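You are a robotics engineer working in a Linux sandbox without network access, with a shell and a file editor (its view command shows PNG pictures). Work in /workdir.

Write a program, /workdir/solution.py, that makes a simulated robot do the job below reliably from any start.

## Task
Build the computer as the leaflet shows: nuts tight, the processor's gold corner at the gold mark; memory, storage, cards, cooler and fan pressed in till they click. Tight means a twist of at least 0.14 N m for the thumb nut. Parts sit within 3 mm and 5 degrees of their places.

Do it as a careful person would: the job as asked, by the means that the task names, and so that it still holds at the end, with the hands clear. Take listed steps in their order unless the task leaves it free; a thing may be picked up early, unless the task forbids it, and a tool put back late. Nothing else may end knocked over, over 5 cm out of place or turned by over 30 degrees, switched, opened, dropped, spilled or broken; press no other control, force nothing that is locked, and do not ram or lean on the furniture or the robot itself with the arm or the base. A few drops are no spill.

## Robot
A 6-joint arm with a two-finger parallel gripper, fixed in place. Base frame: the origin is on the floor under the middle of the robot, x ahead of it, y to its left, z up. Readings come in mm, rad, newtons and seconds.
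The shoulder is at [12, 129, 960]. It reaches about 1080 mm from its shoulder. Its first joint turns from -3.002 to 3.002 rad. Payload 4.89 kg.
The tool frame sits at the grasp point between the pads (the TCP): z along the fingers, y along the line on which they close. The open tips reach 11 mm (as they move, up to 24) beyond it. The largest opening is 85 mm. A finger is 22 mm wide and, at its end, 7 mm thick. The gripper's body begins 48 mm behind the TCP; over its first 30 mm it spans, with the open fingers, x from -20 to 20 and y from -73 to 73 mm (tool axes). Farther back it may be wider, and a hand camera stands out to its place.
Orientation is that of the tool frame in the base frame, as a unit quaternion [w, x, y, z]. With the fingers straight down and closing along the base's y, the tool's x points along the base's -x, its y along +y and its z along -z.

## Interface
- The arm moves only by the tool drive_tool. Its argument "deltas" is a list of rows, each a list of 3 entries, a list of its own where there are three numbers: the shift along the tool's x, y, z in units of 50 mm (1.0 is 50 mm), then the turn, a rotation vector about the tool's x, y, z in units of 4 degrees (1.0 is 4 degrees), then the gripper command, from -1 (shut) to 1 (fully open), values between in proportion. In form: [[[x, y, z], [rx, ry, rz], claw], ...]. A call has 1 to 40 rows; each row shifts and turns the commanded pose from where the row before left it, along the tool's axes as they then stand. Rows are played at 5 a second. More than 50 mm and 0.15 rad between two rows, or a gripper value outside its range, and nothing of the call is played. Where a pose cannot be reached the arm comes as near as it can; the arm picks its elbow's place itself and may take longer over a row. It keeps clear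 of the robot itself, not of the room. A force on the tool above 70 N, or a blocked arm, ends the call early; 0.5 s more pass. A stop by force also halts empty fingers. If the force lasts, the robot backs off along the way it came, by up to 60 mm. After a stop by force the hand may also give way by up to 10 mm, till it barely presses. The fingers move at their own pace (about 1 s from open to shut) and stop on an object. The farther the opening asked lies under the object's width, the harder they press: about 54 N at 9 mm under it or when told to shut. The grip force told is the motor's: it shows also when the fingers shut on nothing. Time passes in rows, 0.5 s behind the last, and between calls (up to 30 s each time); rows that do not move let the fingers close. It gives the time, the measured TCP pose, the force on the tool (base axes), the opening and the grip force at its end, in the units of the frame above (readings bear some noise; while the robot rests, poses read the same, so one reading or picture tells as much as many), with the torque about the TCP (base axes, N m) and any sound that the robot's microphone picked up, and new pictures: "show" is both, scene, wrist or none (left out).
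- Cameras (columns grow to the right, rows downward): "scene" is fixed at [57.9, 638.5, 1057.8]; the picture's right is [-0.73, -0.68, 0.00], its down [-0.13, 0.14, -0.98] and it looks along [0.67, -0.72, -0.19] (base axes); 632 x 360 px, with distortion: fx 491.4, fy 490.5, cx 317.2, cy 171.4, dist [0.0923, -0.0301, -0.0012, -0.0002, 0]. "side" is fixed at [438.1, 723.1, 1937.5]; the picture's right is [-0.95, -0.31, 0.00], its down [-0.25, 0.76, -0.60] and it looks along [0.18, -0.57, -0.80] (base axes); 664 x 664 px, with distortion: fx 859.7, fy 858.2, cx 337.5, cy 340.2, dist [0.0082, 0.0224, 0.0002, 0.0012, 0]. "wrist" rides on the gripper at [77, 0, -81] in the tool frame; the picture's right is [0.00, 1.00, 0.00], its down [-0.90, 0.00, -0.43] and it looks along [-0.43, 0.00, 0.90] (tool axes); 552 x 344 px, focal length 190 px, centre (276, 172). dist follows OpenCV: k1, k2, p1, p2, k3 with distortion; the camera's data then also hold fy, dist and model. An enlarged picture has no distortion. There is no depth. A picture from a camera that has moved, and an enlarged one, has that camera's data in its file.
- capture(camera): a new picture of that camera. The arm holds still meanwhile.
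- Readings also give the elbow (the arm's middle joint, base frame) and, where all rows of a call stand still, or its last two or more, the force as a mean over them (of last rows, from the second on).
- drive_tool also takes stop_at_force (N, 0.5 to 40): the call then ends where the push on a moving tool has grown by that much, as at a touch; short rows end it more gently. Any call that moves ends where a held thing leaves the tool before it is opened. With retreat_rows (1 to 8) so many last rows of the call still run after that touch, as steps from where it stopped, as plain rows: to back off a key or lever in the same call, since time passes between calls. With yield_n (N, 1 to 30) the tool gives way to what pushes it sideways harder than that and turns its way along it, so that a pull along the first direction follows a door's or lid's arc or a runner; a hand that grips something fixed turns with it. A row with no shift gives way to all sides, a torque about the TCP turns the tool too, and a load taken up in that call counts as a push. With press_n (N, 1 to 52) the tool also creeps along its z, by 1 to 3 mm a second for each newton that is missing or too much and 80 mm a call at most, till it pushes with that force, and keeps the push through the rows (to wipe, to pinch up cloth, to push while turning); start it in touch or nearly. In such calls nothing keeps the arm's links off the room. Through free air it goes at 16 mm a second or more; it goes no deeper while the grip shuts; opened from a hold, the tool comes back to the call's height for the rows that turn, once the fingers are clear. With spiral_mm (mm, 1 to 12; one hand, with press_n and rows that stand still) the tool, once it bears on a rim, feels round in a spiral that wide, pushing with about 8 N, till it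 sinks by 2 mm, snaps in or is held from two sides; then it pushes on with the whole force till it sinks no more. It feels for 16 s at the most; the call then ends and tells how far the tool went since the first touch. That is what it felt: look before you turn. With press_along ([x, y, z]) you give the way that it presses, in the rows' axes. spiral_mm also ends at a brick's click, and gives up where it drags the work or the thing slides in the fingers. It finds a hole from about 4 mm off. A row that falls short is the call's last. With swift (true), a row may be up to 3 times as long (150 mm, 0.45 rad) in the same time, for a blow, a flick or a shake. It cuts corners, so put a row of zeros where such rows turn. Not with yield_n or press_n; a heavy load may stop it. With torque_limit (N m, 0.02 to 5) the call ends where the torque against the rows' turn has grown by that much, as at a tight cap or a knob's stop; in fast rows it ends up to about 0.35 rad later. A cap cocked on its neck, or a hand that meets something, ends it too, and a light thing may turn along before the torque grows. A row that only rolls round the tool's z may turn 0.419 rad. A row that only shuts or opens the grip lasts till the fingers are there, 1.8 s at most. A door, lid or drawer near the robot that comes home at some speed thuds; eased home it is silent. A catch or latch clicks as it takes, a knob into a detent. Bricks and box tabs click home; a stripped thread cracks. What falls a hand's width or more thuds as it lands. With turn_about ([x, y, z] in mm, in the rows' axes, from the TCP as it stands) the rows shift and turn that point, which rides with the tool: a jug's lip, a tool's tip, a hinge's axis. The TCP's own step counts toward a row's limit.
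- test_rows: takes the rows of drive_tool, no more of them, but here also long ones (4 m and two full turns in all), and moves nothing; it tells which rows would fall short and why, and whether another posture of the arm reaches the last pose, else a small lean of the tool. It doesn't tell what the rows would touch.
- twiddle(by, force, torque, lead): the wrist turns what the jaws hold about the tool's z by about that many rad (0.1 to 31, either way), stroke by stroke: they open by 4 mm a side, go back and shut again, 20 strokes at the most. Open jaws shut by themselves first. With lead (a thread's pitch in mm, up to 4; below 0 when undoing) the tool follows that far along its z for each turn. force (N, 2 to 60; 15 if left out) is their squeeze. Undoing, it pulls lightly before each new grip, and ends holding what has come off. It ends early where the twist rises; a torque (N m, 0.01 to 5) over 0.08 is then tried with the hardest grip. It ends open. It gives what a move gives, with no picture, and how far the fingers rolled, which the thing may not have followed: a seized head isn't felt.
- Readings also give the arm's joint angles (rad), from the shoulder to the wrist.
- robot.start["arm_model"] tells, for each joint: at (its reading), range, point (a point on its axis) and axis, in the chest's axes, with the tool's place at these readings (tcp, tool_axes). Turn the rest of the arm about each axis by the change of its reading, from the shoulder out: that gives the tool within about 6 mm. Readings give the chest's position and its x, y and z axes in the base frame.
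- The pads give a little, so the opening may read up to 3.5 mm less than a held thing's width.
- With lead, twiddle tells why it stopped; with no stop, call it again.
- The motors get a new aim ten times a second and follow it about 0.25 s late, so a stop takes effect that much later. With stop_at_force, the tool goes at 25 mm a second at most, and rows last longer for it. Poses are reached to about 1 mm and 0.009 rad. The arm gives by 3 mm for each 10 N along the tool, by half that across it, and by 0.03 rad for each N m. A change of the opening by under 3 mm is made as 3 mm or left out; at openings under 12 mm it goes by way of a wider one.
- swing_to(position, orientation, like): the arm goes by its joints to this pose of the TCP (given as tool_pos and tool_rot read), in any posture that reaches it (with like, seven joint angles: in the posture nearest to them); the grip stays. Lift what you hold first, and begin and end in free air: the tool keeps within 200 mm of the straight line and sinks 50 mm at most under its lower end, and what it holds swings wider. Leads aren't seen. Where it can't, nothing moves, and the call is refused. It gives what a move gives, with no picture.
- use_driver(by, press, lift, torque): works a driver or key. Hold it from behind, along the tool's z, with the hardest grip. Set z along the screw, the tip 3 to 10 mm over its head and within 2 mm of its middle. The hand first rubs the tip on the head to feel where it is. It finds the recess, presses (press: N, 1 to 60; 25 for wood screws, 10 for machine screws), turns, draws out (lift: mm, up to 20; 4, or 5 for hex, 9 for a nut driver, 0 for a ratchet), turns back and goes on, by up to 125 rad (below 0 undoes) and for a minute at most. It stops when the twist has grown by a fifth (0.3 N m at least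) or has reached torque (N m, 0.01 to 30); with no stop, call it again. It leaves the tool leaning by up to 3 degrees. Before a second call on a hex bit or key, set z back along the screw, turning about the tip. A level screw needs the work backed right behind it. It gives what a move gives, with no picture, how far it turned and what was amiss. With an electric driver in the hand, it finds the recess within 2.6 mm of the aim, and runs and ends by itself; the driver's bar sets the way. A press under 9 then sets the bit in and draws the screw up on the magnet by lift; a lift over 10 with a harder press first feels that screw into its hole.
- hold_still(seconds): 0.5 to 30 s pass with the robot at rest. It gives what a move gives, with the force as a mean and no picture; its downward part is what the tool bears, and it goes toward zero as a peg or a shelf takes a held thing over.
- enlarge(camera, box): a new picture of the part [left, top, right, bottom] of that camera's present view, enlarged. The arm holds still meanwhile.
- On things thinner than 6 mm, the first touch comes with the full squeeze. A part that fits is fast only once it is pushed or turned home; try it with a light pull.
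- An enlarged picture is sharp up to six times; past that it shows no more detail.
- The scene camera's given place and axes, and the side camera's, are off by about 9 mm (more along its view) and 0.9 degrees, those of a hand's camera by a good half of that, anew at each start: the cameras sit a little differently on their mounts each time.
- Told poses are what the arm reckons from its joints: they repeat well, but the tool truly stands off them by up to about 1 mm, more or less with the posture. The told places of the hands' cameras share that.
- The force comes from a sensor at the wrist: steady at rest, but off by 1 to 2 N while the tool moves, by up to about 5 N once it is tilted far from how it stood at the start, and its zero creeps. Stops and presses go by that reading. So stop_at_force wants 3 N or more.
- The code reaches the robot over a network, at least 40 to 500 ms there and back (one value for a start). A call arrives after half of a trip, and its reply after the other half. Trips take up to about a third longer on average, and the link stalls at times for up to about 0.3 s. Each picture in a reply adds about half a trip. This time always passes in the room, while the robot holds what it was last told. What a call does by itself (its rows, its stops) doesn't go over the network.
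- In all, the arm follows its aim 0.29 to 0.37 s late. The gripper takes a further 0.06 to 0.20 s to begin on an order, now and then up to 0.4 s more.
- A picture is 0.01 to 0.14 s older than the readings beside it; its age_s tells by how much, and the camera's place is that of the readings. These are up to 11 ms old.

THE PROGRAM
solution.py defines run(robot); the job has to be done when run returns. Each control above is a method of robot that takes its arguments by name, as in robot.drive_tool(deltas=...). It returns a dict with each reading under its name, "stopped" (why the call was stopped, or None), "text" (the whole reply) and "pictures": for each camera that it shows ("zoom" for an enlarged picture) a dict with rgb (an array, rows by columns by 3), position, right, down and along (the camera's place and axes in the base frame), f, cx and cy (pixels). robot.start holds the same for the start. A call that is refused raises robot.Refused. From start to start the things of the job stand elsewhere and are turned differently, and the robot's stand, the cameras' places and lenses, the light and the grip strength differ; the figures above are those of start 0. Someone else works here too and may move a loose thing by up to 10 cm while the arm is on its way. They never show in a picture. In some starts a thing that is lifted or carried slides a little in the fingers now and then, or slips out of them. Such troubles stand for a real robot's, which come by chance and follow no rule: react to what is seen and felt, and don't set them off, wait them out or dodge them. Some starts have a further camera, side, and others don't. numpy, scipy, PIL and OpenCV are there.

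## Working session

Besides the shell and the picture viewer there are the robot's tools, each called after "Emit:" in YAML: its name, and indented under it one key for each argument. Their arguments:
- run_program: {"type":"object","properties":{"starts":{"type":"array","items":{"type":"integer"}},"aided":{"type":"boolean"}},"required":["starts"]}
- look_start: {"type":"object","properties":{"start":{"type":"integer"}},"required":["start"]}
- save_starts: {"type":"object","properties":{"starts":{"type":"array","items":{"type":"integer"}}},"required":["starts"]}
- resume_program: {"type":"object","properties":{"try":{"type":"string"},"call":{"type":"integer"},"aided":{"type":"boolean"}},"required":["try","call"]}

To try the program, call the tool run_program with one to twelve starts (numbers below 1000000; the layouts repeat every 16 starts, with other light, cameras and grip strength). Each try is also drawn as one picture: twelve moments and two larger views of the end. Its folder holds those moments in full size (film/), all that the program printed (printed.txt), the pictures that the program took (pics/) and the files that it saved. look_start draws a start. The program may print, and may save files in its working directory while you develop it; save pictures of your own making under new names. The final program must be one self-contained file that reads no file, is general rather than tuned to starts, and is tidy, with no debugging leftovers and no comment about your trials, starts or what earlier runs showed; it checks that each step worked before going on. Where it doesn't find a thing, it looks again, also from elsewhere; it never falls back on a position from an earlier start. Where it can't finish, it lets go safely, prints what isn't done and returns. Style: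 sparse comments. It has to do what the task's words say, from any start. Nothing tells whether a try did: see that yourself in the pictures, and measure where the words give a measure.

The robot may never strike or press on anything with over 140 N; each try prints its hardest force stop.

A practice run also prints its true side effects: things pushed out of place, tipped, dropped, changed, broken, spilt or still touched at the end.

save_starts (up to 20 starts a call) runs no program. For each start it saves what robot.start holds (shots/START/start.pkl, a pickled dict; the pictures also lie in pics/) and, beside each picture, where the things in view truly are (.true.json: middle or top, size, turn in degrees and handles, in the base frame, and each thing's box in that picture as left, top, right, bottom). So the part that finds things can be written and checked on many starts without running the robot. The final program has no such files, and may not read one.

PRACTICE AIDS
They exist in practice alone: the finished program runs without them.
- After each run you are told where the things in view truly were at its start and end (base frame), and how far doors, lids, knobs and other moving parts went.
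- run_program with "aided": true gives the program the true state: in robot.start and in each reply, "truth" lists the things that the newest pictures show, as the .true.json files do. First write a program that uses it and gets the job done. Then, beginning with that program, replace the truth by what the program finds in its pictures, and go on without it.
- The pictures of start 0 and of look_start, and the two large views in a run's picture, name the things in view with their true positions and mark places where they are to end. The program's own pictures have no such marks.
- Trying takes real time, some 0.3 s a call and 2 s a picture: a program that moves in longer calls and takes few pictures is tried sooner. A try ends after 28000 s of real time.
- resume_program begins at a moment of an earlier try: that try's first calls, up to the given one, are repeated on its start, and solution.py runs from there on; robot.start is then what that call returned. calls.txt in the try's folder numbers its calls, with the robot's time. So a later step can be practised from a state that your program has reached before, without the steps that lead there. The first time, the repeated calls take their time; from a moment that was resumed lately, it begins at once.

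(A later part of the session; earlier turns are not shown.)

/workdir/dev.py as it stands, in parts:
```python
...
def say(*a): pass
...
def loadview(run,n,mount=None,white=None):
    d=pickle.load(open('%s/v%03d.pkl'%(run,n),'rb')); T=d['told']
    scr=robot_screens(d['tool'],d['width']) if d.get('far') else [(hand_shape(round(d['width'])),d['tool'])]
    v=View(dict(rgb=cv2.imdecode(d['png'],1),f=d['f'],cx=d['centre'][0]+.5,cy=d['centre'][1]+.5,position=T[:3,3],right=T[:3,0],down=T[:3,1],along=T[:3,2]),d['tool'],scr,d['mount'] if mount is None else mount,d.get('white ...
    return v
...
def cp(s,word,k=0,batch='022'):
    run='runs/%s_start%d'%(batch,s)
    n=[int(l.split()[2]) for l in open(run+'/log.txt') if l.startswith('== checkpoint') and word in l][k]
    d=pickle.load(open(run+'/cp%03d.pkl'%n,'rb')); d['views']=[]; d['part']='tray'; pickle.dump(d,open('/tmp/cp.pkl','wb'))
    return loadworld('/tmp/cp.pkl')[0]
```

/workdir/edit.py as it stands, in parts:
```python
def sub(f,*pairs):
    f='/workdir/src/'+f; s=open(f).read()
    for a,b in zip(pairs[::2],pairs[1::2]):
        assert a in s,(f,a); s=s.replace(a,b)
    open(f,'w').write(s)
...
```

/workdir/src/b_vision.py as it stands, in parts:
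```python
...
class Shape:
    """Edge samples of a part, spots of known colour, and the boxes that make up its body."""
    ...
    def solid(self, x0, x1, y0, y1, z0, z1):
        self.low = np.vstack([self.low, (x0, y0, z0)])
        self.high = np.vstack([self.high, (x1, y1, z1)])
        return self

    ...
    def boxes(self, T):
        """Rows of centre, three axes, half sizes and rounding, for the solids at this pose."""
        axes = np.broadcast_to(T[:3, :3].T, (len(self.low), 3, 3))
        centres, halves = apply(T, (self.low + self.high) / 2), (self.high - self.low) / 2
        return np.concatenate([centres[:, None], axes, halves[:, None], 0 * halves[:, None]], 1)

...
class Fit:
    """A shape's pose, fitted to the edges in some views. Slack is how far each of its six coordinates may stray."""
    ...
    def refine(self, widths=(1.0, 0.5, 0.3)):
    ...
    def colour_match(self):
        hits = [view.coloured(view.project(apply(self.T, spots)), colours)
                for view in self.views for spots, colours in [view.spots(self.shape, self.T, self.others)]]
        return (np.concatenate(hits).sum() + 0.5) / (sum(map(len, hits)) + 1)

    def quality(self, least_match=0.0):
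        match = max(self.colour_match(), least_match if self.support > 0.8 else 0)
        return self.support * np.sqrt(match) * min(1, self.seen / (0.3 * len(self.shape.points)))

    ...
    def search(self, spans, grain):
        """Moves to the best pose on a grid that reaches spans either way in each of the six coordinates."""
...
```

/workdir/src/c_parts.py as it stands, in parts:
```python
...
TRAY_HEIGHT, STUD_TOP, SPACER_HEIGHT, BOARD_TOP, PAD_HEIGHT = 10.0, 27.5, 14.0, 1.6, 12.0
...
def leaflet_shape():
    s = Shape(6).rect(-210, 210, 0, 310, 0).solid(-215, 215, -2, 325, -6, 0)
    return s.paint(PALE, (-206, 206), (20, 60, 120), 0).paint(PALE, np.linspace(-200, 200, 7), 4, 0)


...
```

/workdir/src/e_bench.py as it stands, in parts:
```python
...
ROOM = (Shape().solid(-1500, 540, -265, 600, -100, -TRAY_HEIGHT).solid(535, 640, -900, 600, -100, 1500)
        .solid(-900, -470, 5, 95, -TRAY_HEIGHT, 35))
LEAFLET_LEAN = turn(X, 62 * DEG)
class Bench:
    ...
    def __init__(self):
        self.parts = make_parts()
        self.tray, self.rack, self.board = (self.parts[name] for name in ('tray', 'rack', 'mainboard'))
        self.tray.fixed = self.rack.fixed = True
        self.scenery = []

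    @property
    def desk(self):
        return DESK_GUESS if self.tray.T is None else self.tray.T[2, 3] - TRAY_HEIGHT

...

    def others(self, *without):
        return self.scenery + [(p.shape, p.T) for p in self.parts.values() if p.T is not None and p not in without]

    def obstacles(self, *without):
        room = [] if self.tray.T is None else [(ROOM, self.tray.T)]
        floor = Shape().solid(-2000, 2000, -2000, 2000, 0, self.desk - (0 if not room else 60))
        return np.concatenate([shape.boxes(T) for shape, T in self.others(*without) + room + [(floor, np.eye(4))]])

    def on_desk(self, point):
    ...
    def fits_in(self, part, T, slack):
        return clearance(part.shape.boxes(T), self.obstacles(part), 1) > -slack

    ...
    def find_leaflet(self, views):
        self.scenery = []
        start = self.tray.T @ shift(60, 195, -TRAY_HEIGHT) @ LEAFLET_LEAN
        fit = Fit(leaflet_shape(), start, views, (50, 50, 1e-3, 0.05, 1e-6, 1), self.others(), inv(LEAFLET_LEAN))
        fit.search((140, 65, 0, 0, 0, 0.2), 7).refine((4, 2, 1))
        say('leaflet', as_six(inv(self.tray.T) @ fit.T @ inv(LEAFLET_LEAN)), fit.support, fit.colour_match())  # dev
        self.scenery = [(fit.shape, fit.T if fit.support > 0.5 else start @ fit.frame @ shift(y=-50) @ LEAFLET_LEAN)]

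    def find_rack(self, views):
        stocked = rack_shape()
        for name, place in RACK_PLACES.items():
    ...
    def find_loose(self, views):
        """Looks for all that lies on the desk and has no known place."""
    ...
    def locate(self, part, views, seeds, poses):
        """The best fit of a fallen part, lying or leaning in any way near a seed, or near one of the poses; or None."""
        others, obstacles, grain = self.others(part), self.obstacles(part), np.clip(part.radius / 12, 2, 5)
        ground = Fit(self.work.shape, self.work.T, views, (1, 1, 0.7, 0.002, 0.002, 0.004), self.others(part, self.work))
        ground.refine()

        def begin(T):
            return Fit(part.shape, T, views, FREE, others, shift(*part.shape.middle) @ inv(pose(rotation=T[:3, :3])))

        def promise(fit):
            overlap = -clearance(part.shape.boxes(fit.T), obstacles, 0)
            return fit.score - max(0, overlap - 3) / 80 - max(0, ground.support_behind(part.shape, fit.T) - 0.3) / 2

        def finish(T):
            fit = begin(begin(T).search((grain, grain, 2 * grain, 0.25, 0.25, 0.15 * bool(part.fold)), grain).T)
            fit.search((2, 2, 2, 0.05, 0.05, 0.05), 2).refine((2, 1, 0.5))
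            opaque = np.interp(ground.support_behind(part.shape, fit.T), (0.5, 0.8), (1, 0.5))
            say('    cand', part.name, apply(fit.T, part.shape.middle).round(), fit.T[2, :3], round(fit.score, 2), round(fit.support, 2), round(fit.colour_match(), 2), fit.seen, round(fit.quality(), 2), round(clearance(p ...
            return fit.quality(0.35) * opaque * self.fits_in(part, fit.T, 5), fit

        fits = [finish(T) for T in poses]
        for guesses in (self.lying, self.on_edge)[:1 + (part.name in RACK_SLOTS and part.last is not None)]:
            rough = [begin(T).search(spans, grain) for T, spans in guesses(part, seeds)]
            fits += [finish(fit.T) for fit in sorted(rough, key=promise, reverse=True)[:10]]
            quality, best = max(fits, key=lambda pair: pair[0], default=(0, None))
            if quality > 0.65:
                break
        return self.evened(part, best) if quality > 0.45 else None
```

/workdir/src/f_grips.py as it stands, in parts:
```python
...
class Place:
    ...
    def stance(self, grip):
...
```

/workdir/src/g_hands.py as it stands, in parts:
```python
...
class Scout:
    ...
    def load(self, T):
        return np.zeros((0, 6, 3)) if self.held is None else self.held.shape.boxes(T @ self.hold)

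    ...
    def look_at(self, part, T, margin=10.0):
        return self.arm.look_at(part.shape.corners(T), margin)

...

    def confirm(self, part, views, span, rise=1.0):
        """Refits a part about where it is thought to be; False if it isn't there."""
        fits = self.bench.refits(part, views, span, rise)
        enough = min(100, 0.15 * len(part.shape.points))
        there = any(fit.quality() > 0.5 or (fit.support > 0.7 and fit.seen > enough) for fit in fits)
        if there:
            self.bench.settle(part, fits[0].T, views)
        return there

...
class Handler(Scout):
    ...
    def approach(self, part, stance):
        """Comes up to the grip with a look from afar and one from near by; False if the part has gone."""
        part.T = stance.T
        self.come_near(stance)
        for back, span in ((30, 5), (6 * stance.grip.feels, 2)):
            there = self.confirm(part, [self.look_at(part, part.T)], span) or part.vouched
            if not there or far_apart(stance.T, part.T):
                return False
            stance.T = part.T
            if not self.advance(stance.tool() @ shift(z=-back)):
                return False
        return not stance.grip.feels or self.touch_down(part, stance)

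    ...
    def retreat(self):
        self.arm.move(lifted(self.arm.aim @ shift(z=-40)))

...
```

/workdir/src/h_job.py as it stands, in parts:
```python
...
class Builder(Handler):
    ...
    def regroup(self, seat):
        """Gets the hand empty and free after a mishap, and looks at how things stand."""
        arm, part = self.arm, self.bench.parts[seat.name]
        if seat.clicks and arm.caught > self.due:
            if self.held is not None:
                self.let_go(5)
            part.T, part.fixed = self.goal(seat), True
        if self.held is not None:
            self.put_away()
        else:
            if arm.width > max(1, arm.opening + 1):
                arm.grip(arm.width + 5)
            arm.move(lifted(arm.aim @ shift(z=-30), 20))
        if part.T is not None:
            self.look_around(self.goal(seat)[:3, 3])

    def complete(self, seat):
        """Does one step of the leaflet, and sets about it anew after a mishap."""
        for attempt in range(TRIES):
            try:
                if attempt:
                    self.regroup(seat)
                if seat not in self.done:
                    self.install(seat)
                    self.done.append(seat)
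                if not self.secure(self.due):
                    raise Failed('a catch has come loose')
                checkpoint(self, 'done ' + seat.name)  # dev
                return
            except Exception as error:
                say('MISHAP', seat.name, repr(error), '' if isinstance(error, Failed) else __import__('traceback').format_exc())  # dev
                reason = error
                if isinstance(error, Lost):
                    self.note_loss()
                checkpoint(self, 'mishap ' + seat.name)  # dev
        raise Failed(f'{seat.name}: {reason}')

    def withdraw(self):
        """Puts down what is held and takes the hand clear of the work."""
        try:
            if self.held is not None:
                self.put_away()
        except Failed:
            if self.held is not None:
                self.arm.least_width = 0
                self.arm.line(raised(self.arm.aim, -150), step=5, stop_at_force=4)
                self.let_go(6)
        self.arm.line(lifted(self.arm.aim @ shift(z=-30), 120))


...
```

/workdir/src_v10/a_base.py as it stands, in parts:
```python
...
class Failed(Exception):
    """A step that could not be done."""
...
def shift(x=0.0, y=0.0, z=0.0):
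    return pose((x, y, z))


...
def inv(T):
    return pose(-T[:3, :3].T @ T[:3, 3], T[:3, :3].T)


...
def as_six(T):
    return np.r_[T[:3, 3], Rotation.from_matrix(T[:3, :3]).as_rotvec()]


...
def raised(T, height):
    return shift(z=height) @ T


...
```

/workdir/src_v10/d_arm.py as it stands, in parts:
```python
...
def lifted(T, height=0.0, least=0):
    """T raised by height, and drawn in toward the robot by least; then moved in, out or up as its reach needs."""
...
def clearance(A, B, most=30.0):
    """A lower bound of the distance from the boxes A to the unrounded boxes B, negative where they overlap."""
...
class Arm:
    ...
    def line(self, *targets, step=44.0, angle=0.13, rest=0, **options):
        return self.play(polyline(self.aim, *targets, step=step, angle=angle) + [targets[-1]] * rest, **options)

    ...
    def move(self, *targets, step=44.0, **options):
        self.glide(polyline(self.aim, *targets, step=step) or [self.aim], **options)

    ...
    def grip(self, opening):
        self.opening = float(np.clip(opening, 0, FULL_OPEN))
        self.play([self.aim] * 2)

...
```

```bash
cd /workdir; cat src/d_arm.py; grep -n "Seat" -A14 src/c_parts.py | sed -n 1,70p
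```

```text
# ---------------------------------------------------------------- the arm

CAMERA = pose((77.1, 0, -81.7), [[0, -0.90288, -0.42989], [1, 0, 0], [0, -0.42989, 0.90288]])
DOWN = pose(rotation=np.diag([-1.0, 1, -1]))
SHOULDER = np.array([60.0, 0, 960])
UPPER_ARM, FOREARM, WRIST_SIDE, WRIST_AHEAD, WRIST_TO_TCP = 425.0, 392.0, 134.0, 100.0, 242.0
UPPER_ARM_SIDE, PEDESTAL_ROOM = 138.0, 335.0
HAND_SPOTS = np.array([(0, 0, -170), (0, 0, -120), (0, 0, -70), (85, 0, -100)])
FOREARM_ROOM = np.array([123, 123, 123, 85])
FULL_OPEN = 85.0
GIVE = 0.15


def hand(yaw, tilt=0.0):
    """The tool's turn with the camera looking toward yaw and the fingers leaning that way by tilt."""
    return turn(Z, yaw) @ turn(Y, -tilt) @ DOWN


def bearing(point):
    return np.arctan2(point[1] - SHOULDER[1], point[0] - SHOULDER[0])


def tip_reach(width):
    return np.interp(width, (0, 15, 25, 40, 55, 70, 85.3), (24.3, 24.6, 24.3, 23.0, 20.4, 16.5, 11.1))


@functools.lru_cache(None)
def hand_shape(width):
    s, half, tip = Shape(), width / 2, tip_reach(width)
    bent = 0.8 * (1 - width / FULL_OPEN)
    knuckle = 37 + 31.5 * np.cos(bent) + 4 * np.sin(bent), -93 + 31.5 * np.sin(bent) - 4 * np.cos(bent)
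    link = np.linspace((half + 33, tip - 52), knuckle, 4)
    solids = [(6, 0, 7.3, 38, 0), (9.3, 0, 7.3, 38, 1.7), (11, 0, 7.3, 38, 5), (7.5, 7, 14.5, 42, 6),
              (14, 1, 20, 50, 37), (19.5, 1, 33, 52, 42)]
    solids += [(19.5, 1, max(a[0], b[0]) - half, tip - b[1] + 6, tip - a[1]) for a, b in zip(link, link[1:])]
    for x, inner, outer, back, front in solids:
        for side in (-1, 1):
            s.solid(-x, x, *sorted((side * (half + inner), side * (half + outer))), tip - back, tip - front)
    s.solid(-20, 20, -half - 1, half + 1, -100, -48)
    s.solid(-39, 39, -28, 28, -290, -88).solid(-28, 28, -42, 42, -290, -70)
    return s.solid(-57, -28, -25, 25, -135, -80)


CAMERA_BODY = Shape().solid(63, 102, -17, 17, -123, -77).solid(30, 70, -8, 8, -138, -105)


def posture(T):
    """Joint angles, spare reach, and the points along the arm for a tool pose; None if out of reach."""
    z = T[:3, 2]
    wrist = T[:3, 3] - WRIST_TO_TCP * z - SHOULDER
    radius = np.hypot(*wrist[:2])
    if radius < 2 * WRIST_SIDE:
        return None
    pan = np.arctan2(wrist[1], wrist[0]) - np.arcsin(WRIST_SIDE / radius)
    out, left = np.array([np.cos(pan), np.sin(pan), 0]), np.array([-np.sin(pan), np.cos(pan), 0])
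    if abs(z @ left) > 0.93:
        return None
    ahead = unit(cross(z, left))
    inner = wrist - WRIST_AHEAD * ahead - WRIST_SIDE * left
    span = np.linalg.norm(inner)
    spare = UPPER_ARM + FOREARM - span
    if spare < 1 or span < 200 or (inner[2] < -50 and inner @ out < PEDESTAL_ROOM):
        return None
    bend = np.arccos((span ** 2 - UPPER_ARM ** 2 - FOREARM ** 2) / (2 * UPPER_ARM * FOREARM))
    lift = np.arctan2(inner @ out, inner[2]) - np.arctan2(FOREARM * np.sin(bend), UPPER_ARM + FOREARM * np.cos(bend))
    pitch = lift + bend + np.arctan2(ahead[2], ahead @ out)
    roll = np.arctan2(T[:3, 1] @ ahead, T[:3, 1] @ cross(ahead, z))
    if not -1.0 < pitch < 4.65:
        return None
    elbow = UPPER_ARM * (np.sin(lift) * out + np.cos(lift) * Z)
    spots, forearm = apply(T, HAND_SPOTS) - SHOULDER - elbow, (inner - elbow) / FOREARM
    if np.any(np.linalg.norm(spots - np.clip(spots @ forearm, 0, FOREARM)[:, None] * forearm, axis=1) < FOREARM_ROOM):
        return None
    joints = np.array([pan, lift, bend, pitch, np.arccos(z @ left), roll])
    points = [UPPER_ARM_SIDE * left, elbow + UPPER_ARM_SIDE * left, elbow, inner, inner + WRIST_SIDE * left, wrist]
    return joints, spare, SHOULDER + np.array(points)


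def tool_pose(joints):
    pan, lift, bend, pitch, swing, roll = joints
    out, left = np.array([np.cos(pan), np.sin(pan), 0]), np.array([-np.sin(pan), np.cos(pan), 0])
    upper, fore = (np.sin(a) * out + np.cos(a) * Z for a in (lift, lift + bend))
    ahead = np.cos(pitch - lift - bend) * out + np.sin(pitch - lift - bend) * Z
    z = np.cos(swing) * left + np.sin(swing) * cross(left, ahead)
    y = np.sin(roll) * ahead + np.cos(roll) * cross(ahead, z)
    wrist = SHOULDER + UPPER_ARM * upper + FOREARM * fore + WRIST_SIDE * left + WRIST_AHEAD * ahead
    return pose(wrist + WRIST_TO_TCP * z, np.stack([cross(y, z), y, z], 1))


def between(A, B, step=44.0, angle=0.13):
    """Poses on the straight line from A to B, without A."""
    distance, turned = gap(A, B)
    count = max(1, int(np.ceil(max(distance / step, turned / angle))))
    return [blend(A, B, t) for t in np.arange(1, count + 1) / count]


def polyline(*poses, step=44.0, angle=0.13):
    return [T for A, B in zip(poses, poses[1:]) if not np.allclose(A, B) for T in between(A, B, step, angle)]


def sweep(A, B, step):
    """Poses from A to B with all joints turning evenly."""
    a, b = posture(A)[0], posture(B)[0]
    coarse = [tool_pose(a + t * (b - a)) for t in np.linspace(0, 1, 7)]
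    count = 1 + int(6 * max(np.max(np.divide(gap(P, Q), (step, 0.12))) for P, Q in zip(coarse, coarse[1:])))
    return [tool_pose(a + t * (b - a)) for t in np.arange(1, count + 1) / count]


def followable(path):
    """Whether the arm reaches all these poses without unwinding its wrist on the way."""
    postures = [posture(T) for T in path]
    if any(found is None for found in postures):
        return False
    rolls = np.array([found[0][5] for found in postures])
    return np.abs(rolls).max() < 3.03 and np.abs(np.diff(rolls)).max(initial=0) < 1


def lifted(T, height=0.0, least=0):
    """T raised by height, and drawn in toward the robot by least; then moved in, out or up as its reach needs."""
    inward = -unit((T[:3, 3] - SHOULDER) * (1, 1, 0))
    for more in range(0, 300, 4):
        for way in (inward, Z, -inward):
            up = shift(*(inward * least + way * more + Z * height)) @ T
            found = posture(up)
            if found is not None and found[1] >= 3:
                return up
    raise Failed('a place is out of reach')


def hand_boxes(T, width):
    return np.concatenate([hand_shape(round(width)).boxes(T), CAMERA_BODY.boxes(T)])


def robot_boxes(T, width):
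    points = (posture(T) or posture(lifted(T)))[2]
    links = []
    for a, b, radius in zip(points, points[1:], (50, 50, 32, 30, 30)):
        along = unit(b - a)
        across = unit(cross(along, (0.1, 0.2, 1)))
        halves = np.linalg.norm(b - a) / 2 + 30, 11, 11
        links.append([(a + b) / 2, along, across, cross(along, across), halves, (radius,) * 3])
    return np.concatenate([hand_boxes(T, width), links])


def robot_screens(T, width):
    return [(Shape().solid(*np.outer(box[4] + box[5] + 1, (-1, 1)).ravel()), pose(box[0], box[1:4].T))
            for box in robot_boxes(T, width)]


def lowest(boxes):
    return (boxes[:, 0, 2] - np.abs(boxes[:, 1:4, 2] * boxes[:, 4]).sum(1) - boxes[:, 5, 2]).min()


def clearance(A, B, most=30.0):
    """A lower bound of the distance from the boxes A to the unrounded boxes B, negative where they overlap."""
    offset = B[None, :, 0] - A[:, None, 0]
    outside = np.maximum(np.abs(np.einsum('abk,bjk->abj', offset, B[:, 1:4])) - B[:, 4], 0)
    i, j = np.nonzero(np.linalg.norm(outside, axis=2) < most + np.linalg.norm(A[:, 4] + A[:, 5], axis=1)[:, None])
    if not len(i):
        return most
    a, b = A[i, 1:4], B[j, 1:4]
    crossed = np.cross(a[:, :, None], b[:, None]).reshape(-1, 9, 3)
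    axes = np.concatenate([a, b, crossed / (np.linalg.norm(crossed, axis=2, keepdims=True) + 1e-9)], 1)
    spans = np.concatenate([a * A[i, 4, :, None], b * B[j, 4, :, None]], 1)
    apart = np.abs(axes @ offset[i, j, :, None])[..., 0] - np.abs(axes @ spans.transpose(0, 2, 1)).sum(2)
    return min(most, (np.where(np.abs(axes).sum(2) > 0.5, apart, -np.inf).max(1) - A[i, 5, 0]).min())


class Camera:
    """A camera's lens as told, and the corrections found for its place (mount) and its colour cast (white)."""

    def __init__(self, name, picture):
        self.name, self.told, self.size = name, camera_pose(picture), np.array(picture['rgb'].shape[1::-1], float)
        self.f, self.centre = picture['f'], np.array([picture['cx'], picture['cy']])
        self.distortion = picture.get('dist', (0, 0))[:2]
        self.mount, self.white = np.eye(4), np.ones(3)

    def frame(self, told, points, margin, most):
        """The zoom and the middle of a picture that holds these points with a margin around them."""
        local = apply(inv(told @ self.mount), points)
        depth = np.maximum(local[:, 2:], 20)
        slope = local[:, :2] / depth
        spread = np.minimum((slope ** 2).sum(1, keepdims=True), 1)
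        uv = self.f * slope * (1 + self.distortion[0] * spread + self.distortion[1] * spread ** 2) + self.centre
        border = self.f * margin / depth
        low, high = np.maximum((uv - border).min(0), 0), np.minimum((uv + border).max(0), self.size)
        return min(most, *(self.size / np.maximum(high - low, 1))), (low + high) / 2

    def balance(self, views):
        white = np.median([view.rgb[::4, ::4] for view in views], axis=(0, 1, 2))
        self.white[:] = white / white.mean()


class Arm:
    """Tracks the commanded pose (aim) beside the measured one (at), and counts the catches heard to hold."""

    def __init__(self, robot):
        self.robot = robot
        pictures = robot.start['pictures']
        pictures = {**pictures, **LENSES}  # dev
        self.wrist, self.scene = Camera('wrist', pictures['wrist']), Camera('scene', pictures['scene'])
        self.caught, self.loosened, self.settled, self.least_width = 0, False, 1, 0
        self.read(robot.start)
        self.aim, self.opening = self.at.copy(), FULL_OPEN

    def read(self, reply):
        w, x, y, z = reply['tool_rot']
        self.at = pose(reply['tool_pos'], Rotation.from_quat([x, y, z, w]).as_matrix())
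        self.width, self.text, self.stopped = reply['width'], reply['text'], reply['stopped']
        self.force, self.torque = np.array(reply.get('mean force', reply['ft_force'])), np.array(reply['wrist_torque'])
        self.grip_force = reply['grip_force']  # dev
        self.listen(reply)

    def listen(self, reply):
        for line in reply['text'].splitlines():
            if line.startswith('heard'):
                self.caught += line.count('snap') - line.count('pop')
                self.loosened |= 'pop' in line

    def play(self, path, **options):
        """Drives through the poses; False if something stopped it."""
        for first in range(0, len(path), 40):
            part = [self.aim] + path[first:first + 40]
            steps = [as_six(inv(A) @ B) for A, B in zip(part, part[1:])]
            claw = float(np.clip(2 * self.opening / FULL_OPEN - 1, -1, 1))
            rows = [[(s[:3] / 50).tolist(), (s[3:] / (4 * DEG)).tolist(), claw] for s in steps]
            try:
                self.read(self.robot.drive_tool(deltas=rows, **options))
            except self.robot.Refused as refusal:
                raise Failed(f'a move was refused: {refusal}') from None
            log('play', self, part, options)  # dev
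            self.aim = part[-1]
            short = bool(self.stopped) or 'out of reach' in self.text
            if short or 'press_n' in options:
                self.aim, self.settled = self.at.copy(), 0
            if "on the row's line" in self.text:
                fine = [T for A, B in zip(part, part[1:]) for T in between(A, B, 0.2, 0.002)]
                self.aim = min(fine, key=lambda T: np.dot(gap(T, self.at), (1, 30)))
            if self.least_width > 0 and (self.width < self.least_width or 'left the tool' in self.text):
                raise Lost('it slipped from the fingers')
            if short:
                return False
        return True

    def line(self, *targets, step=44.0, angle=0.13, rest=0, **options):
        return self.play(polyline(self.aim, *targets, step=step, angle=angle) + [targets[-1]] * rest, **options)

    def glide(self, path, **options):
        """A move through free air that ends at rest. Where it ends tells what the arm truly aims at."""
        goal = path[-1]
        for _ in range(3):
            if not self.play(path + [goal], **options):
                raise Failed('the arm was stopped on its way')
            distance, angle = gap(self.at, goal)
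            off = distance > 1.8 or angle > 0.018
            self.settled = 1 if off else min(self.settled + 1, 4)
            self.aim = blend(self.aim, self.at, 1 / self.settled)
            if not off:
                break
            path = between(self.aim, goal)

    def move(self, *targets, step=44.0, **options):
        self.glide(polyline(self.aim, *targets, step=step) or [self.aim], **options)

    def push(self, force, rows, sideways=(0, 0, 0), **options):
        """Pushes straight down till the wrist reads that force, and meanwhile shifts sideways."""
        path = [shift(*np.multiply(sideways, (k + 1) / rows)) @ self.aim for k in range(rows)]
        self.play(path, press_n=float(np.clip(force, 1, 52)), press_along=(-self.aim[2, :3]).tolist(), **options)

    def press(self, force, idle):
        """Brings the downward push to that force and gives way to side loads; idle is the reading in free air."""
        more, along = idle[2] + force - self.force[2], self.aim[:3, 2]
        side = (self.force - idle) * (1, 1, 0)
        side *= min(1, np.linalg.norm(side) / 4)
        self.push(idle[2] + force, 2 + int(abs(more) / 6), GIVE * (side - more * along[2] * along * (1, 1, 0)))

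    def moment(self, point, idle):
        """The moment about a point of what loads the tool; idle is the force and the torque read without it."""
        return self.torque - idle[1] + cross(self.at[:3, 3] - point, self.force - idle[0]) / 1000

    def ease(self, idle):
        for _ in range(3):
            if self.force[2] > max(1, idle[2] + 1) + 2.5:
                self.press(1, idle)

    def grip(self, opening):
        self.opening = float(np.clip(opening, 0, FULL_OPEN))
        self.play([self.aim] * 2)

    def shoot(self, camera, zoom, at):
        half = camera.size / 2 / max(zoom, 1.01)
        at = np.clip(at, half, camera.size - half)
        reply = self.robot.enlarge(camera=camera.name, box=np.r_[at - half, at + half].tolist())
        self.listen(reply)
        return reply['pictures']['zoom']

    def look(self, zoom=1.0, at=(0, 0)):
        """A picture from the hand's camera, enlarged about a pixel."""
        screens = [(hand_shape(round(self.width)), self.at)]
        view = View(self.shoot(self.wrist, zoom, at), self.at, screens, self.wrist.mount, self.wrist.white)
        log('look', self, view)  # dev
        return view

    def look_at(self, points, margin=8.0):
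        return self.look(*self.wrist.frame(self.at @ CAMERA, points, margin, 5))

    def watch(self, points, margin):
        """A picture of these points from the fixed camera, with a mount of its own."""
        picture = self.shoot(self.scene, *self.scene.frame(self.scene.told, points, margin, 6))
        view = View(picture, self.at, robot_screens(self.at, self.width), self.scene.mount.copy(), self.scene.white)
        log('look', self, view, True)  # dev
        return view


226:class Seat:
227-    """Where a part belongs on its base. It meets its guides at depth above that, and is in them below inside.
228-    One with a tab goes into a narrow slot along its x. One that has to pass close by its base is held aside till
229-    then."""
230-
231-    def __init__(self, name, base, T, depth, inside, clicks=False, tab=False, aside=0.0):
232-        self.name, self.base, self.T, self.depth, self.inside = name, base, T, depth, inside
233-        self.clicks, self.tab, self.aside = clicks, tab, aside
234-
235-
236-def make_seats():
237-    """In the order of the leaflet."""
238-    across, board_level = 90 * DEG, SPACER_HEIGHT + BOARD_TOP
239:    seats = [Seat(f'spacer {k}', 'tray', shift(*stud), STUD_TOP, 3) for k, stud in enumerate(STUDS, 1)]
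240:    seats.append(Seat('mainboard', 'tray', shift(z=SPACER_HEIGHT), STUD_TOP - SPACER_HEIGHT, 3))
241:    seats += [Seat(f'nut {k}', 'tray', shift(*stud, board_level), STUD_TOP - board_level, 8.5)
242-              for k, stud in enumerate(STUDS, 1)]
243:    seats.append(Seat('storage module', 'mainboard', shift(*STORAGE_FRAME, BOARD_TOP), 2.4, 2, clicks=True))
244:    seats.append(Seat('processor', 'mainboard', shift(*SOCKET, 4.6), 2.0, 1.2))
245:    seats += [Seat(f'memory stick {k}', 'mainboard', flat(*slot, BOARD_TOP, across), 6.5, 1.5, clicks=True, tab=True)
246-              for k, slot in enumerate(MEMORY_SLOTS, 1)]
247-    return seats + [
248:        Seat('cooler', 'mainboard', shift(*SOCKET, 8.8), 13.4, 7, clicks=True),
249:        Seat('fan', 'cooler', shift(33, 0, 69.5), 35.5, 16, clicks=True, aside=6),
250:        Seat('network card', 'mainboard', shift(*SHORT_SLOT, BOARD_TOP), 6.3, 1.5, clicks=True, tab=True),
251:        Seat('graphics card', 'mainboard', shift(*LONG_SLOT, BOARD_TOP), 6.3, 3, clicks=True, tab=True),
252:        Seat('drive', 'tray', flat(*DRIVE_SLOT, 0, across), 18.0, 3, tab=True),
253:        Seat('power supply', 'tray', shift(*BAY), 16.0, 3)]
254-
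255-
```

```bash
cd /workdir; cat src/a_base.py; cat src/z_dev.py; cat exp/common.py | head -80
```

```text
"""Builds the computer of the leaflet. Lengths are in mm, angles in rad, poses are 4x4 matrices."""
import collections
import copy
import functools
import itertools

import cv2
import numpy as np
from scipy.spatial.transform import Rotation

X, Y, Z = np.eye(3)
DEG = np.pi / 180


class Failed(Exception):
    """A step that could not be done."""


class Lost(Failed):
    """The held part has left the jaws."""


def unit(v):
    return v / np.linalg.norm(v, axis=-1, keepdims=True)


def cross(a, b):
    return np.array([a[1] * b[2] - a[2] * b[1], a[2] * b[0] - a[0] * b[2], a[0] * b[1] - a[1] * b[0]])


def pose(p=(0, 0, 0), rotation=None):
    T = np.eye(4)
    T[:3, 3] = p
    if rotation is not None:
        T[:3, :3] = rotation
    return T


def shift(x=0.0, y=0.0, z=0.0):
    return pose((x, y, z))


def turn(axis, angle=1.0):
    return pose(rotation=Rotation.from_rotvec(np.asarray(axis, float) * angle).as_matrix())


def flat(x, y, z, yaw):
    return shift(x, y, z) @ turn(Z, yaw)


def rigid(T):
    return pose(T[:3, 3], Rotation.from_matrix(T[:3, :3]).as_matrix())


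def inv(T):
    return pose(-T[:3, :3].T @ T[:3, 3], T[:3, :3].T)


def apply(T, points):
    return np.asarray(points, float) @ T[:3, :3].T + T[:3, 3]


def nudge(six):
    return pose(six[:3], Rotation.from_rotvec(six[3:]).as_matrix())


def as_six(T):
    return np.r_[T[:3, 3], Rotation.from_matrix(T[:3, :3]).as_rotvec()]


def yaw_of(T):
    return np.arctan2(T[1, 0], T[0, 0])


def wrap(angle, period=2 * np.pi):
    return (angle + period / 2) % period - period / 2


def gap(A, B):
    """Distance and angle between two poses."""
    d = as_six(inv(A) @ B)
    return np.linalg.norm(d[:3]), np.linalg.norm(d[3:])


def far_apart(A, B):
    return np.max(np.divide(gap(A, B), (10, 0.5))) > 1


def raised(T, height):
    return shift(z=height) @ T


def blend(A, B, t):
    rotation = A[:3, :3] @ Rotation.from_rotvec(as_six(inv(A) @ B)[3:] * t).as_matrix()
    return pose(A[:3, 3] * (1 - t) + B[:3, 3] * t, rotation)




import pickle, time, base64, zlib
_TRUTH=[]; _L=open('log.txt','w'); _N=[0]; _T0=time.time(); _CALLS=[0]; LENSES={}
np.set_printoptions(precision=2,suppress=True,linewidth=200)
def say(*a):
    print(*a,file=_L); _L.flush()
def world(b):
    a=b.arm
    return dict(calls=_CALLS[0],arm={k:getattr(a,k) for k in('aim','at','opening','settled','least_width','caught')},cams={c.name:dict(c.__dict__) for c in (a.wrist,a.scene)},
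           parts={n:(p.T,p.fixed,p.last,p.racked) for n,p in b.bench.parts.items()},leaflet=b.bench.scenery[0][1] if b.bench.scenery else None,
           held=b.held and b.held.name,hold=b.hold,grasp=b.grasp and b.grasp.__dict__,scene_known=b.scene_known,due=b.due,done=[s.name for s in b.done])
def log(kind,*a):
    if kind=='play':
        arm,part,opt=a; e=arm.at[:3,3]-part[-1][:3,3]; r=part[-1][:3,:3]@as_six(inv(part[-1])@arm.at)[3:]
        extra=[l for l in arm.text.split('\n') if l.split(':')[0] not in('time','tool_pos','tool_rot','ft_force','mean force','wrist_torque','width','grip_force','joint angles','elbow','chest position','chest axes','stops so far',"joints allow a turn about the tool's z of")]
        opt={k:round(v,2) for k,v in opt.items() if k!='press_along'}
        say('  #%d %s n%d at %s e %s %s F %s M %s w %.1f g %.0f %s %s'%(_CALLS[0],arm.text.split('\n')[0][6:],len(part)-1,arm.at[:3,3].round(1),e.round(1),(r*1000).round().astype(int),arm.force.round(1),arm.torque,arm.width,arm.grip_force,opt or '',' | '.join(extra).replace("the force on the tool changed by as much as was asked; the commanded pose now lies on the row's line, as far along as the tool got",'touch')))
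    elif kind=='look':
        arm,v=a[:2]; v.n=_CALLS[0]
        if _TRUTH: pickle.dump(_TRUTH[0],open('t%03d.pkl'%v.n,'wb'))
        ok,buf=cv2.imencode('.png',v.rgb)
        pickle.dump(dict(png=buf,f=v.f,centre=v.centre,told=v.told,tool=v.tool,width=arm.width,mount=v.mount.copy(),white=v.white.copy(),far=len(a)>2),open('v%03d.pkl'%v.n,'wb'))
        say('  view',v.n,'f %.0f'%v.f,'far'*(len(a)>2))
    elif kind in('held','fallen'):
        b=a[0]; d=world(b); d['views']=[(v.n,v.mount.copy()) for v in a[-1]]; d['part']=b.held.name if kind=='held' else a[1].name
        pickle.dump(d,open('%s%03d.pkl'%(kind[0],_CALLS[0]),'wb'))
    elif kind=='truth':
        b=a[0]; part=b.held
        if not _TRUTH: return
        c=part.shape.corners(np.eye(4)); mid=(c.min(0)+c.max(0))/2; est=apply(part.T,mid)
        things=[t for t in _TRUTH[0] if 'centre' in t and t['name']=={'nut':'thumb nut'}.get(part.kind,part.kind)]
        if things:
            t=min(things,key=lambda t:np.linalg.norm(t['centre']-est)); R=b.arm.at[:3,:3]
            say('TRUE',part.name,'vs nominal',((t['centre']-apply(b.arm.at@inv(b.grasp.T),mid))@R).round(1),'vs hold',((t['centre']-est)@R).round(1),'tilt',t['tilt'])
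    else: say(kind,*a)
class Counting:
    def __init__(self,robot): self._r=robot
    def __getattr__(self,k):
        v=getattr(self._r,k)
        if k in('start','Refused'): return v
        def call(**kw):
            _CALLS[0]+=1
            r=v(**kw)
            if r.get('truth'): _TRUTH[:]=[r['truth']]
            return r
        return call
def checkpoint(b,name):
    pickle.dump(world(b),open('cp%03d.pkl'%_CALLS[0],'wb')); say('== checkpoint',_CALLS[0],name,'cpu %.0f'%time.process_time())
def unpack(blob):
    d=pickle.loads(zlib.decompress(base64.b64decode(blob)))
    for n,c in d['cams'].items():
        T=c['told']; LENSES[n]=dict(rgb=np.zeros((int(c['size'][1]),int(c['size'][0]),3)),f=c['f'],cx=c['centre'][0],cy=c['centre'][1],dist=c['distortion'],position=T[:3,3],right=T[:3,0],down=T[:3,1],along=T[:3,2])
    return d
def restore(b,d):
    _CALLS[0]=d['calls']
    for k,v in d['arm'].items(): setattr(b.arm,k,v)
    for c in (b.arm.wrist,b.arm.scene): c.__dict__.update(d['cams'][c.name])
    for n,v in d['parts'].items(): p=b.bench.parts[n]; p.T,p.fixed,p.last,p.racked=v
    if d['leaflet'] is not None: b.bench.scenery=[(leaflet_shape(),d['leaflet'])]
    b.scene_known,b.due,b.done=d['scene_known'],d['due'],[s for s in b.seats if s.name in d['done']]
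    if d['held']:
        b.held,b.hold=b.bench.parts[d['held']],d['hold']; b.grasp=min(GRIPS[b.held.kind],key=lambda g:np.abs(g.T-d['grasp']['T']).sum())
        if np.abs(b.grasp.T-d['grasp']['T']).sum()>1e-6: b.grasp=Grip.__new__(Grip); b.grasp.__dict__.update(d['grasp'])
import traceback
def begin(robot):
    d=unpack(STATE) if STATE else None
    b=Builder(Counting(robot))
    if d: restore(b,d)
    return b,b.arm,b.bench.parts,{s.name:s for s in b.seats}
def attempt(b,seat):
    say('START',seat.name)
    try:
        b.complete(seat); return True
    except Exception as e:
        say('FAILED',seat.name,repr(e)); checkpoint(b,'failed'); print('FAILED',seat.name,repr(e)[:80])
        if not isinstance(e,Failed): say(traceback.format_exc())
        try: b.withdraw()
        except Exception: say(traceback.format_exc())
        b.bench.parts[seat.name].fixed=True; b.due=b.arm.caught
        return False
def now(b): return float(b.arm.text.split('\n')[0][6:])
def seeded(robot): return np.random.default_rng(int(abs(robot.start['pictures']['scene']['position'][0])*100))
def shortcut(b,S):
    b.survey(); checkpoint(b,'surveyed')
    S['mainboard'].T=np.eye(4); S['mainboard'].depth=STUD_TOP
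    return attempt(b,S['mainboard'])
def dropper(b,rng,lo=15,hi=170):
    arm=b.arm; play=arm.play; st=dict(name=None,left=0)
    def wrapped(path,**o):
        if b.held is not None and b.held.name==st['name'] and arm.least_width>0:
            d=np.cumsum([gap(A,B)[0] for A,B in zip([arm.aim]+path,path)])
            if d[-1]>st['left']:
                k=int(np.searchsorted(d,st['left']))+1; st['name']=None
                play(path[:k],**o); arm.least_width=0; w=arm.opening
                arm.grip(b.grasp.width+4); say('FORCED DROP',b.held.name,arm.at[:3,3].round()); play([raised(arm.aim,12),raised(arm.aim,25)]); arm.grip(w)
                raise Lost('forced')
            st['left']-=d[-1]
        return play(path,**o)
    arm.play=wrapped
    def arm_it(name): st.update(name=name,left=rng.uniform(lo,hi))
    return arm_it
class TimeUp(BaseException): pass
def capped(b,limit):
    read=b.arm.read
    def wrapped(reply):
        read(reply)
        if reply['time']>limit: raise TimeUp
    b.arm.read=wrapped
```

```bash
cd /workdir; cp -r src src_v11; python3 - <<'E'
from edit import *
sub('e_bench.py',
'''    def others(self, *without):
        return self.scenery + [(p.shape, p.T) for p in self.parts.values() if p.T is not None and p not in without]

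    def obstacles(self, *without):
        room = [] if self.tray.T is None else [(ROOM, self.tray.T)]
        floor = Shape().solid(-2000, 2000, -2000, 2000, 0, self.desk - (0 if not room else 60))
        return np.concatenate([shape.boxes(T) for shape, T in self.others(*without) + room + [(floor, np.eye(4))]])
''','''    def placed(self, *without):
        return [(p.shape, p.T) for p in self.parts.values() if p.T is not None and p not in without]

    def others(self, *without):
        return self.scenery + self.placed(*without)

    def solids(self, things):
        room = [] if self.tray.T is None else [(ROOM, self.tray.T)]
        floor = Shape().solid(-2000, 2000, -2000, 2000, 0, self.desk - (0 if not room else 60))
        return np.concatenate([shape.boxes(T) for shape, T in things + room + [(floor, np.eye(4))]])

    def obstacles(self, *without):
        return self.solids(self.others(*without))
''',
"return clearance(part.shape.boxes(T), self.obstacles(part), 1) > -slack",
"return clearance(part.shape.boxes(T), self.solids(self.placed(part)), 1) > -slack",
"others, obstacles, grain = self.others(part), self.obstacles(part), np.clip(part.radius / 12, 2, 5)",
"others, obstacles, grain = self.others(part), self.solids(self.placed(part)), np.clip(part.radius / 12, 2, 5)",
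'''        self.scenery = []
        start = self.tray.T @ shift(60, 195, -TRAY_HEIGHT) @ LEAFLET_LEAN
        fit = Fit(leaflet_shape(), start, views, (50, 50, 1e-3, 0.05, 1e-6, 1), self.others(), inv(LEAFLET_LEAN))
        fit.search((140, 65, 0, 0, 0, 0.2), 7).refine((4, 2, 1))
''','''        start = self.tray.T @ shift(60, 195, -TRAY_HEIGHT) @ LEAFLET_LEAN
        searches = [(start, (140, 65, 0, 0, 0, 0.2), 7)]
        searches += [(raised(T, start[2, 3] - T[2, 3]), (25, 25, 0, 0, 0, 0.06), 4) for _, T in self.scenery]
        fits = [Fit(leaflet_shape(), T, views, (50, 50, 1e-3, 0.05, 1e-6, 1), self.placed(), inv(LEAFLET_LEAN))
                .search(spans, grain).refine((4, 2, 1)) for T, spans, grain in searches]
        fit = max(fits, key=Fit.quality)
        for f in fits: say('   leaflet cand', as_six(inv(self.tray.T) @ f.T @ inv(LEAFLET_LEAN)), f.support, f.colour_match(), f.quality())  # dev
''')
sub('d_arm.py','''def hand_boxes(T, width):''','''def backed(T, distance, height=0.0):
    """T drawn back along the fingers and raised; less far back where the arm's reach would bring them forward."""
    for share in np.linspace(1, 0, 5):
        with contextlib.suppress(Failed):
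            away = lifted(T @ shift(z=-distance * share), height)
            if (inv(T) @ away)[2, 3] < 3:
                return away
    return T


def hand_boxes(T, width):''')
sub('a_base.py','import collections\n','import collections\nimport contextlib\n')
sub('g_hands.py','self.arm.move(lifted(self.arm.aim @ shift(z=-40)))','self.arm.move(backed(self.arm.aim, 40))',
'''    def confirm(self, part, views, span, rise=1.0):''','''    def confirm(self, part, views, span, rise=1.0, least=0.5):''',
'there = any(fit.quality() > 0.5 or','there = any(fit.quality() > least or',
'''        for back, span in ((30, 5), (6 * stance.grip.feels, 2)):
            there = self.confirm(part, [self.look_at(part, part.T)], span) or part.vouched
''','''        for back, span, least in ((30, 5, 0.5), (6 * stance.grip.feels, 2, 0.38)):
            there = self.confirm(part, [self.look_at(part, part.T)], span, least=least) or part.vouched
''')
sub('h_job.py','arm.move(lifted(arm.aim @ shift(z=-30), 20))','arm.move(backed(arm.aim, 30, 20))',
'self.arm.line(lifted(self.arm.aim @ shift(z=-30), 120))','self.arm.line(backed(self.arm.aim, 30, 120))',
'''                reason = error
''','''                print(f'Trouble with the {seat.name}: {error}')
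''',
"raise Failed(f'{seat.name}: {reason}')","raise Failed(f'gave up on the {seat.name}')")
sub('c_parts.py',"shift(*stud), STUD_TOP, 3) for k","shift(*stud), STUD_TOP, 9) for k")
E
cat dev.py | head -60; grep -n "STUD_TOP\b.*=" src/c_parts.py | head; grep -n "leaflet\|view " runs/032_start285/log.txt | head -30
```

```text
import pickle, glob, sys, os, time, json
from PIL import Image, ImageDraw
from util import sheet
def log(*a): pass
def say(*a): pass
def checkpoint(*a): pass
LENSES={}
for f in sorted(glob.glob('/workdir/src/[a-y]_*.py')): exec(compile(open(f).read(),f,'exec'))
np.set_printoptions(precision=2,suppress=True,linewidth=160)
def draw(view,items,k=1,others=(),crop=None):
    im=cv2.resize(view.rgb,None,fx=k,fy=k,interpolation=cv2.INTER_CUBIC); allp=[]
    for i,(s,T) in enumerate(items):
        pts,_=view.outline(s,T,list(others)+[it for j,it in enumerate(items) if j!=i])
        uv=(view.project(apply(T,pts))+0.5)*k-0.5; allp.append(uv)
        for u in uv: cv2.circle(im,tuple(np.round(u*16).astype(int)),12,[(255,0,255),(0,255,255),(255,255,0)][i%3],-1,cv2.LINE_AA,4)
    if crop is not None and len(np.vstack(allp)):
        a=np.vstack(allp); lo=np.maximum(a.min(0)-crop,0).astype(int); hi=(a.max(0)+crop).astype(int); im=im[lo[1]:hi[1],lo[0]:hi[0]]
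    return im
def rectify(view,T,x0,x1,y0,y1,s,step=10):
    xs=x0+(np.arange(int((x1-x0)*s))+.5)/s; ys=y1-(np.arange(int((y1-y0)*s))+.5)/s
    Xg,Yg=np.meshgrid(xs,ys); uv=view.project(apply(T,np.stack([Xg,Yg,0*Xg],-1))).astype(np.float32)
    im=Image.fromarray(cv2.remap(view.rgb,uv,None,cv2.INTER_CUBIC)); d=ImageDraw.Draw(im)
    for x in range(int(np.ceil(x0/step))*step,int(x1)+1,step):
        d.text(((x-x0)*s-6,2),str(x),fill='red')
        for y in range(int(np.ceil(y0/step))*step,int(y1)+1,step): d.rectangle([(x-x0)*s-1,(y1-y)*s-1,(x-x0)*s,(y1-y)*s],fill='red')
    for y in range(int(np.ceil(y0/step))*step,int(y1)+1,step): d.text((2,(y1-y)*s-5),str(y),fill='red')
    return np.array(im)
def tri(obs):
    A=np.zeros((3,3));b=np.zeros(3)
    for v,uv in obs:
        c=v.camera; d=unit(c[:3,:3]@np.r_[(np.array(uv)-v.centre)/v.f,1]); M=np.eye(3)-np.outer(d,d); A+=M; b+=M@c[:3,3]
    return np.linalg.solve(A,b)
def fitdims(build,P,fits,fixed=(),widths=(1.5,1,.6,.4,.25,.2),prior=3.0):
    """build(P)->Shape; fits: list of Fit (each own pose). Optimises dims and poses."""
    P=dict(P); P0=dict(P); keys=[k for k in P if k not in fixed]
    for w in widths:
      for it in range(2):
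        s=build(P); D=[]
        for k in keys:
            for e in (1e-4,-1e-4):
                s2=build({**P,k:P[k]+e})
                if len(s2.points)==len(s.points): break
            D.append(((s2.points-s.points)/e,(s2.bulge-s.bulge)/e))
        n=len(keys); N=n+6*len(fits); H=np.zeros((N,N)); g=np.zeros(N)
        for j,f in enumerate(fits):
            f.shape=s
            for v in f.views:
                eye=apply(inv(f.T),v.camera[:3,3]); side=np.cross(s.tangents,unit(s.points-eye)); side/=np.maximum(np.linalg.norm(side,axis=1),1e-6)[:,None]
                allp=s.points+s.bulge[:,None]*side
                pts,tan=v.outline(s,f.T,f.others)
                if not len(pts): continue
                from scipy.spatial import cKDTree
                idx=cKDTree(np.c_[allp,s.tangents]).query(np.c_[pts,tan])[1]
                uv,nr,sc,off,st=v.edges_near(f.T,pts,tan,3*w+.5)
                miss=off*sc[:,None]; wt=st/(st+6)*np.exp(-.5*(miss/np.maximum(w,.7*sc)[:,None])**2); b=wt.argmax(1); r=np.arange(len(pts)); miss=miss[r,b]; wt=wt[r,b]/.25
                tc=inv(v.camera)@f.T; loc=apply(tc,pts); own=np.c_[nr,-(nr*loc[:,:2]).sum(1)/loc[:,2]]@tc[:3,:3]
                J=np.zeros((len(pts),N))
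                for i,(dp,db) in enumerate(D): J[:,i]=((dp[idx]+db[idx,None]*side[idx])*own).sum(1)
                J[:,n+6*j:n+6*j+6]=np.c_[own,np.cross(pts,own)]
                H+=J.T@(J*wt[:,None]); g+=J.T@(miss*wt)
4:TRAY_HEIGHT, STUD_TOP, SPACER_HEIGHT, BOARD_TOP, PAD_HEIGHT = 10.0, 27.5, 14.0, 1.6, 12.0
3:  view 2 f 192 
4:  view 3 f 380 
5:  view 4 f 380 
6:  view 5 f 380 
15:leaflet [159.55 171.68 -10.    -0.11  -0.     0.14] 0.8677857835320978 0.6071428571428571
18:  view 7 f 247 
21:  view 9 f 247 
24:  view 11 f 247 
27:  view 13 f 247 
30:  view 15 f 400 
31:  view 16 f 400 
34:  view 18 f 400 
35:  view 19 f 400 
38:  view 21 f 400 
39:  view 22 f 400 
42:  view 24 f 400 
43:  view 25 f 400 
45:leaflet [ 56.17 162.72 -10.    -0.08   0.     0.18] 0.6765750963152471 0.7972972972972973
160:  view 26 f 1442 far
166:  view 28 f 400 
167:  view 29 f 400 
170:  view 31 f 400 
171:  view 32 f 400 
174:  view 34 f 400 
175:  view 35 f 400 
178:  view 37 f 400 
179:  view 38 f 400 
223:  view 40 f 228 
226:  view 42 f 229 
229:  view 44 f 229 
```

```bash
cd /workdir; sed -n '/def loadview/,$p' dev.py | head -50; ls runs/032_start285/cp*.pkl | head -3
```

```text
def loadview(run,n,mount=None,white=None):
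    d=pickle.load(open('%s/v%03d.pkl'%(run,n),'rb')); T=d['told']
    scr=robot_screens(d['tool'],d['width']) if d.get('far') else [(hand_shape(round(d['width'])),d['tool'])]
    v=View(dict(rgb=cv2.imdecode(d['png'],1),f=d['f'],cx=d['centre'][0]+.5,cy=d['centre'][1]+.5,position=T[:3,3],right=T[:3,0],down=T[:3,1],along=T[:3,2]),d['tool'],scr,d['mount'] if mount is None else mount,d.get('white',np.ones(3)) if white is None else white); v.n=n
    return v
class Blank: pass
def loadworld(f):
    d=pickle.load(open(f,'rb')); run=os.path.dirname(f)
    b=Builder.__new__(Builder); b.bench=Bench(); b.arm=Arm.__new__(Arm); b.seats=make_seats(); b.held=b.grasp=b.hold=None
    for k,v in d['arm'].items(): setattr(b.arm,k,v)
    for n,v in d['parts'].items(): p=b.bench.parts[n]; p.T,p.fixed,p.last,p.racked=v
    if d['leaflet'] is not None: b.bench.scenery=[(leaflet_shape(),d['leaflet'])]
    b.scene_known,b.due,b.done=d['scene_known'],d['due'],[s for s in b.seats if s.name in d['done']]
    if d['held']: b.held,b.hold=b.bench.parts[d['held']],d['hold']; b.grasp=min(GRIPS[b.held.kind],key=lambda g:np.abs(g.T-d['grasp']['T']).sum())
    return b,[loadview(run,n,m) for n,m in d.get('views',[])],b.bench.parts.get(d.get('part'))
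def truth(s):
    return json.load(open('/workdir/shots/%d/pics/000_side.true.json'%(s%16)))['things']
import re
def cp(s,word,k=0,batch='022'):
    run='runs/%s_start%d'%(batch,s)
    n=[int(l.split()[2]) for l in open(run+'/log.txt') if l.startswith('== checkpoint') and word in l][k]
    d=pickle.load(open(run+'/cp%03d.pkl'%n,'rb')); d['views']=[]; d['part']='tray'; pickle.dump(d,open('/tmp/cp.pkl','wb'))
    return loadworld('/tmp/cp.pkl')[0]
runs/032_start285/cp026.pkl
runs/032_start285/cp051.pkl
runs/032_start285/cp064.pkl
```

```bash
cd /workdir; timeout 500 python3 - <<'E'
import dev
from dev import *
dev.say=lambda *a: print(*a) if 'leaflet' in str(a[0]) or 'found' in str(a[0]) else None
for s in (285,284,266):
    run='runs/032_start%d'%s
    b=cp(s,'surveyed',0,'032'); d=pickle.load(open('/tmp/cp.pkl','rb')); m,w=d['cams']['wrist']['mount'],d['cams']['wrist']['white']
    be=b.bench
    for p in be.parts.values():
        if p is not be.tray: p.T=None; p.racked=False
    be.scenery=[]
    be.find_leaflet([loadview(run,2)])
    views=[loadview(run,n,m,w) for n in (15,16,18,19,21,22,24,25)]
    be.find_leaflet([loadview(run,2,m,w)]+views)
    if s==285:
        be.find_rack(views); be.find_loose(views)
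E
```

```text
   leaflet cand [157.92 172.65 -10.    -0.03   0.     0.18] 0.6644067690523752 0.8214285714285714 0.602169771965757
leaflet [157.92 172.65 -10.    -0.03   0.     0.18] 0.6644067690523752 0.8214285714285714
   leaflet cand [160.36 181.3  -10.    -0.08  -0.     0.18] 0.8650896370251718 0.9264705882352942 0.8326776885584387
   leaflet cand [160.42 181.63 -10.34  -0.08  -0.     0.18] 0.8678508754647318 0.9264705882352942 0.8353354728422939
leaflet [160.42 181.63 -10.34  -0.08  -0.     0.18] 0.8678508754647318 0.9264705882352942
found mainboard (array([924.34, 150.25, 740.49,   0.  ,   0.  ,  -1.66]), np.float64(0.8))
found pad (array([702.83,  75.79, 740.49,  -0.  ,   0.  ,   1.57]), np.float64(0.98))
found processor (array([702.93,  76.3 , 752.49,  -0.  ,  -0.  ,  -1.57]), np.float64(0.76))
found storage module (array([ 683.88, -499.79,  740.49,    0.  ,    0.  ,    1.87]), np.float64(0.85))
found fan (array([699.35, 183.81, 752.99,  -1.49,   1.  ,   1.49]), np.float64(0.75))
found power supply (array([ 757.46, -488.48,  740.49,   -0.  ,    0.  ,    0.05]), np.float64(0.91))
found nut 1 (array([ 646.73, -304.1 ,  740.49,   -0.  ,   -0.  ,   -0.1 ]), np.float64(0.86))
found spacer 1 (array([721.39,  15.32, 740.49,  -0.  ,   0.  ,   0.25]), np.float64(0.96))
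found nut 2 (array([ 706.74, -167.65,  740.49,    0.  ,   -0.  ,    0.13]), np.float64(0.84))
found spacer 2 (array([ 654.01, -388.89,  740.49,   -0.  ,   -0.  ,   -0.19]), np.float64(0.95))
found nut 3 (array([ 729.22, -363.4 ,  740.49,   -0.  ,   -0.  ,   -0.12]), np.float64(0.84))
found spacer 3 (array([661.6 ,  23.5 , 740.49,  -0.  ,  -0.  ,  -0.2 ]), np.float64(0.92))
found nut 4 (array([ 705.69, -235.64,  740.49,    0.  ,   -0.  ,    0.27]), np.float64(0.84))
found spacer 4 (array([838.2 , 339.36, 740.49,  -0.  ,  -0.  ,   0.11]), np.float64(0.75))
found cooler (array([680.87, 262.51, 782.75,   0.22,   2.16,   2.16]), np.float64(0.77))
   leaflet cand [-13.41 198.19 -10.     0.    -0.    -0.12] 0.7422266822818601 0.8846153846153846 0.6980938415399508
leaflet [-13.41 198.19 -10.     0.    -0.    -0.12] 0.7422266822818601 0.8846153846153846Traceback (most recent call last):
  File "<stdin>", line 12, in <module>
  File "/workdir/dev.py", line 80, in loadview
    d=pickle.load(open('%s/v%03d.pkl'%(run,n),'rb')); T=d['told']
                  ~~~~^^^^^^^^^^^^^^^^^^^^^^^^^^^^^
FileNotFoundError: [Errno 2] No such file or directory: 'runs/032_start284/v015.pkl'
```

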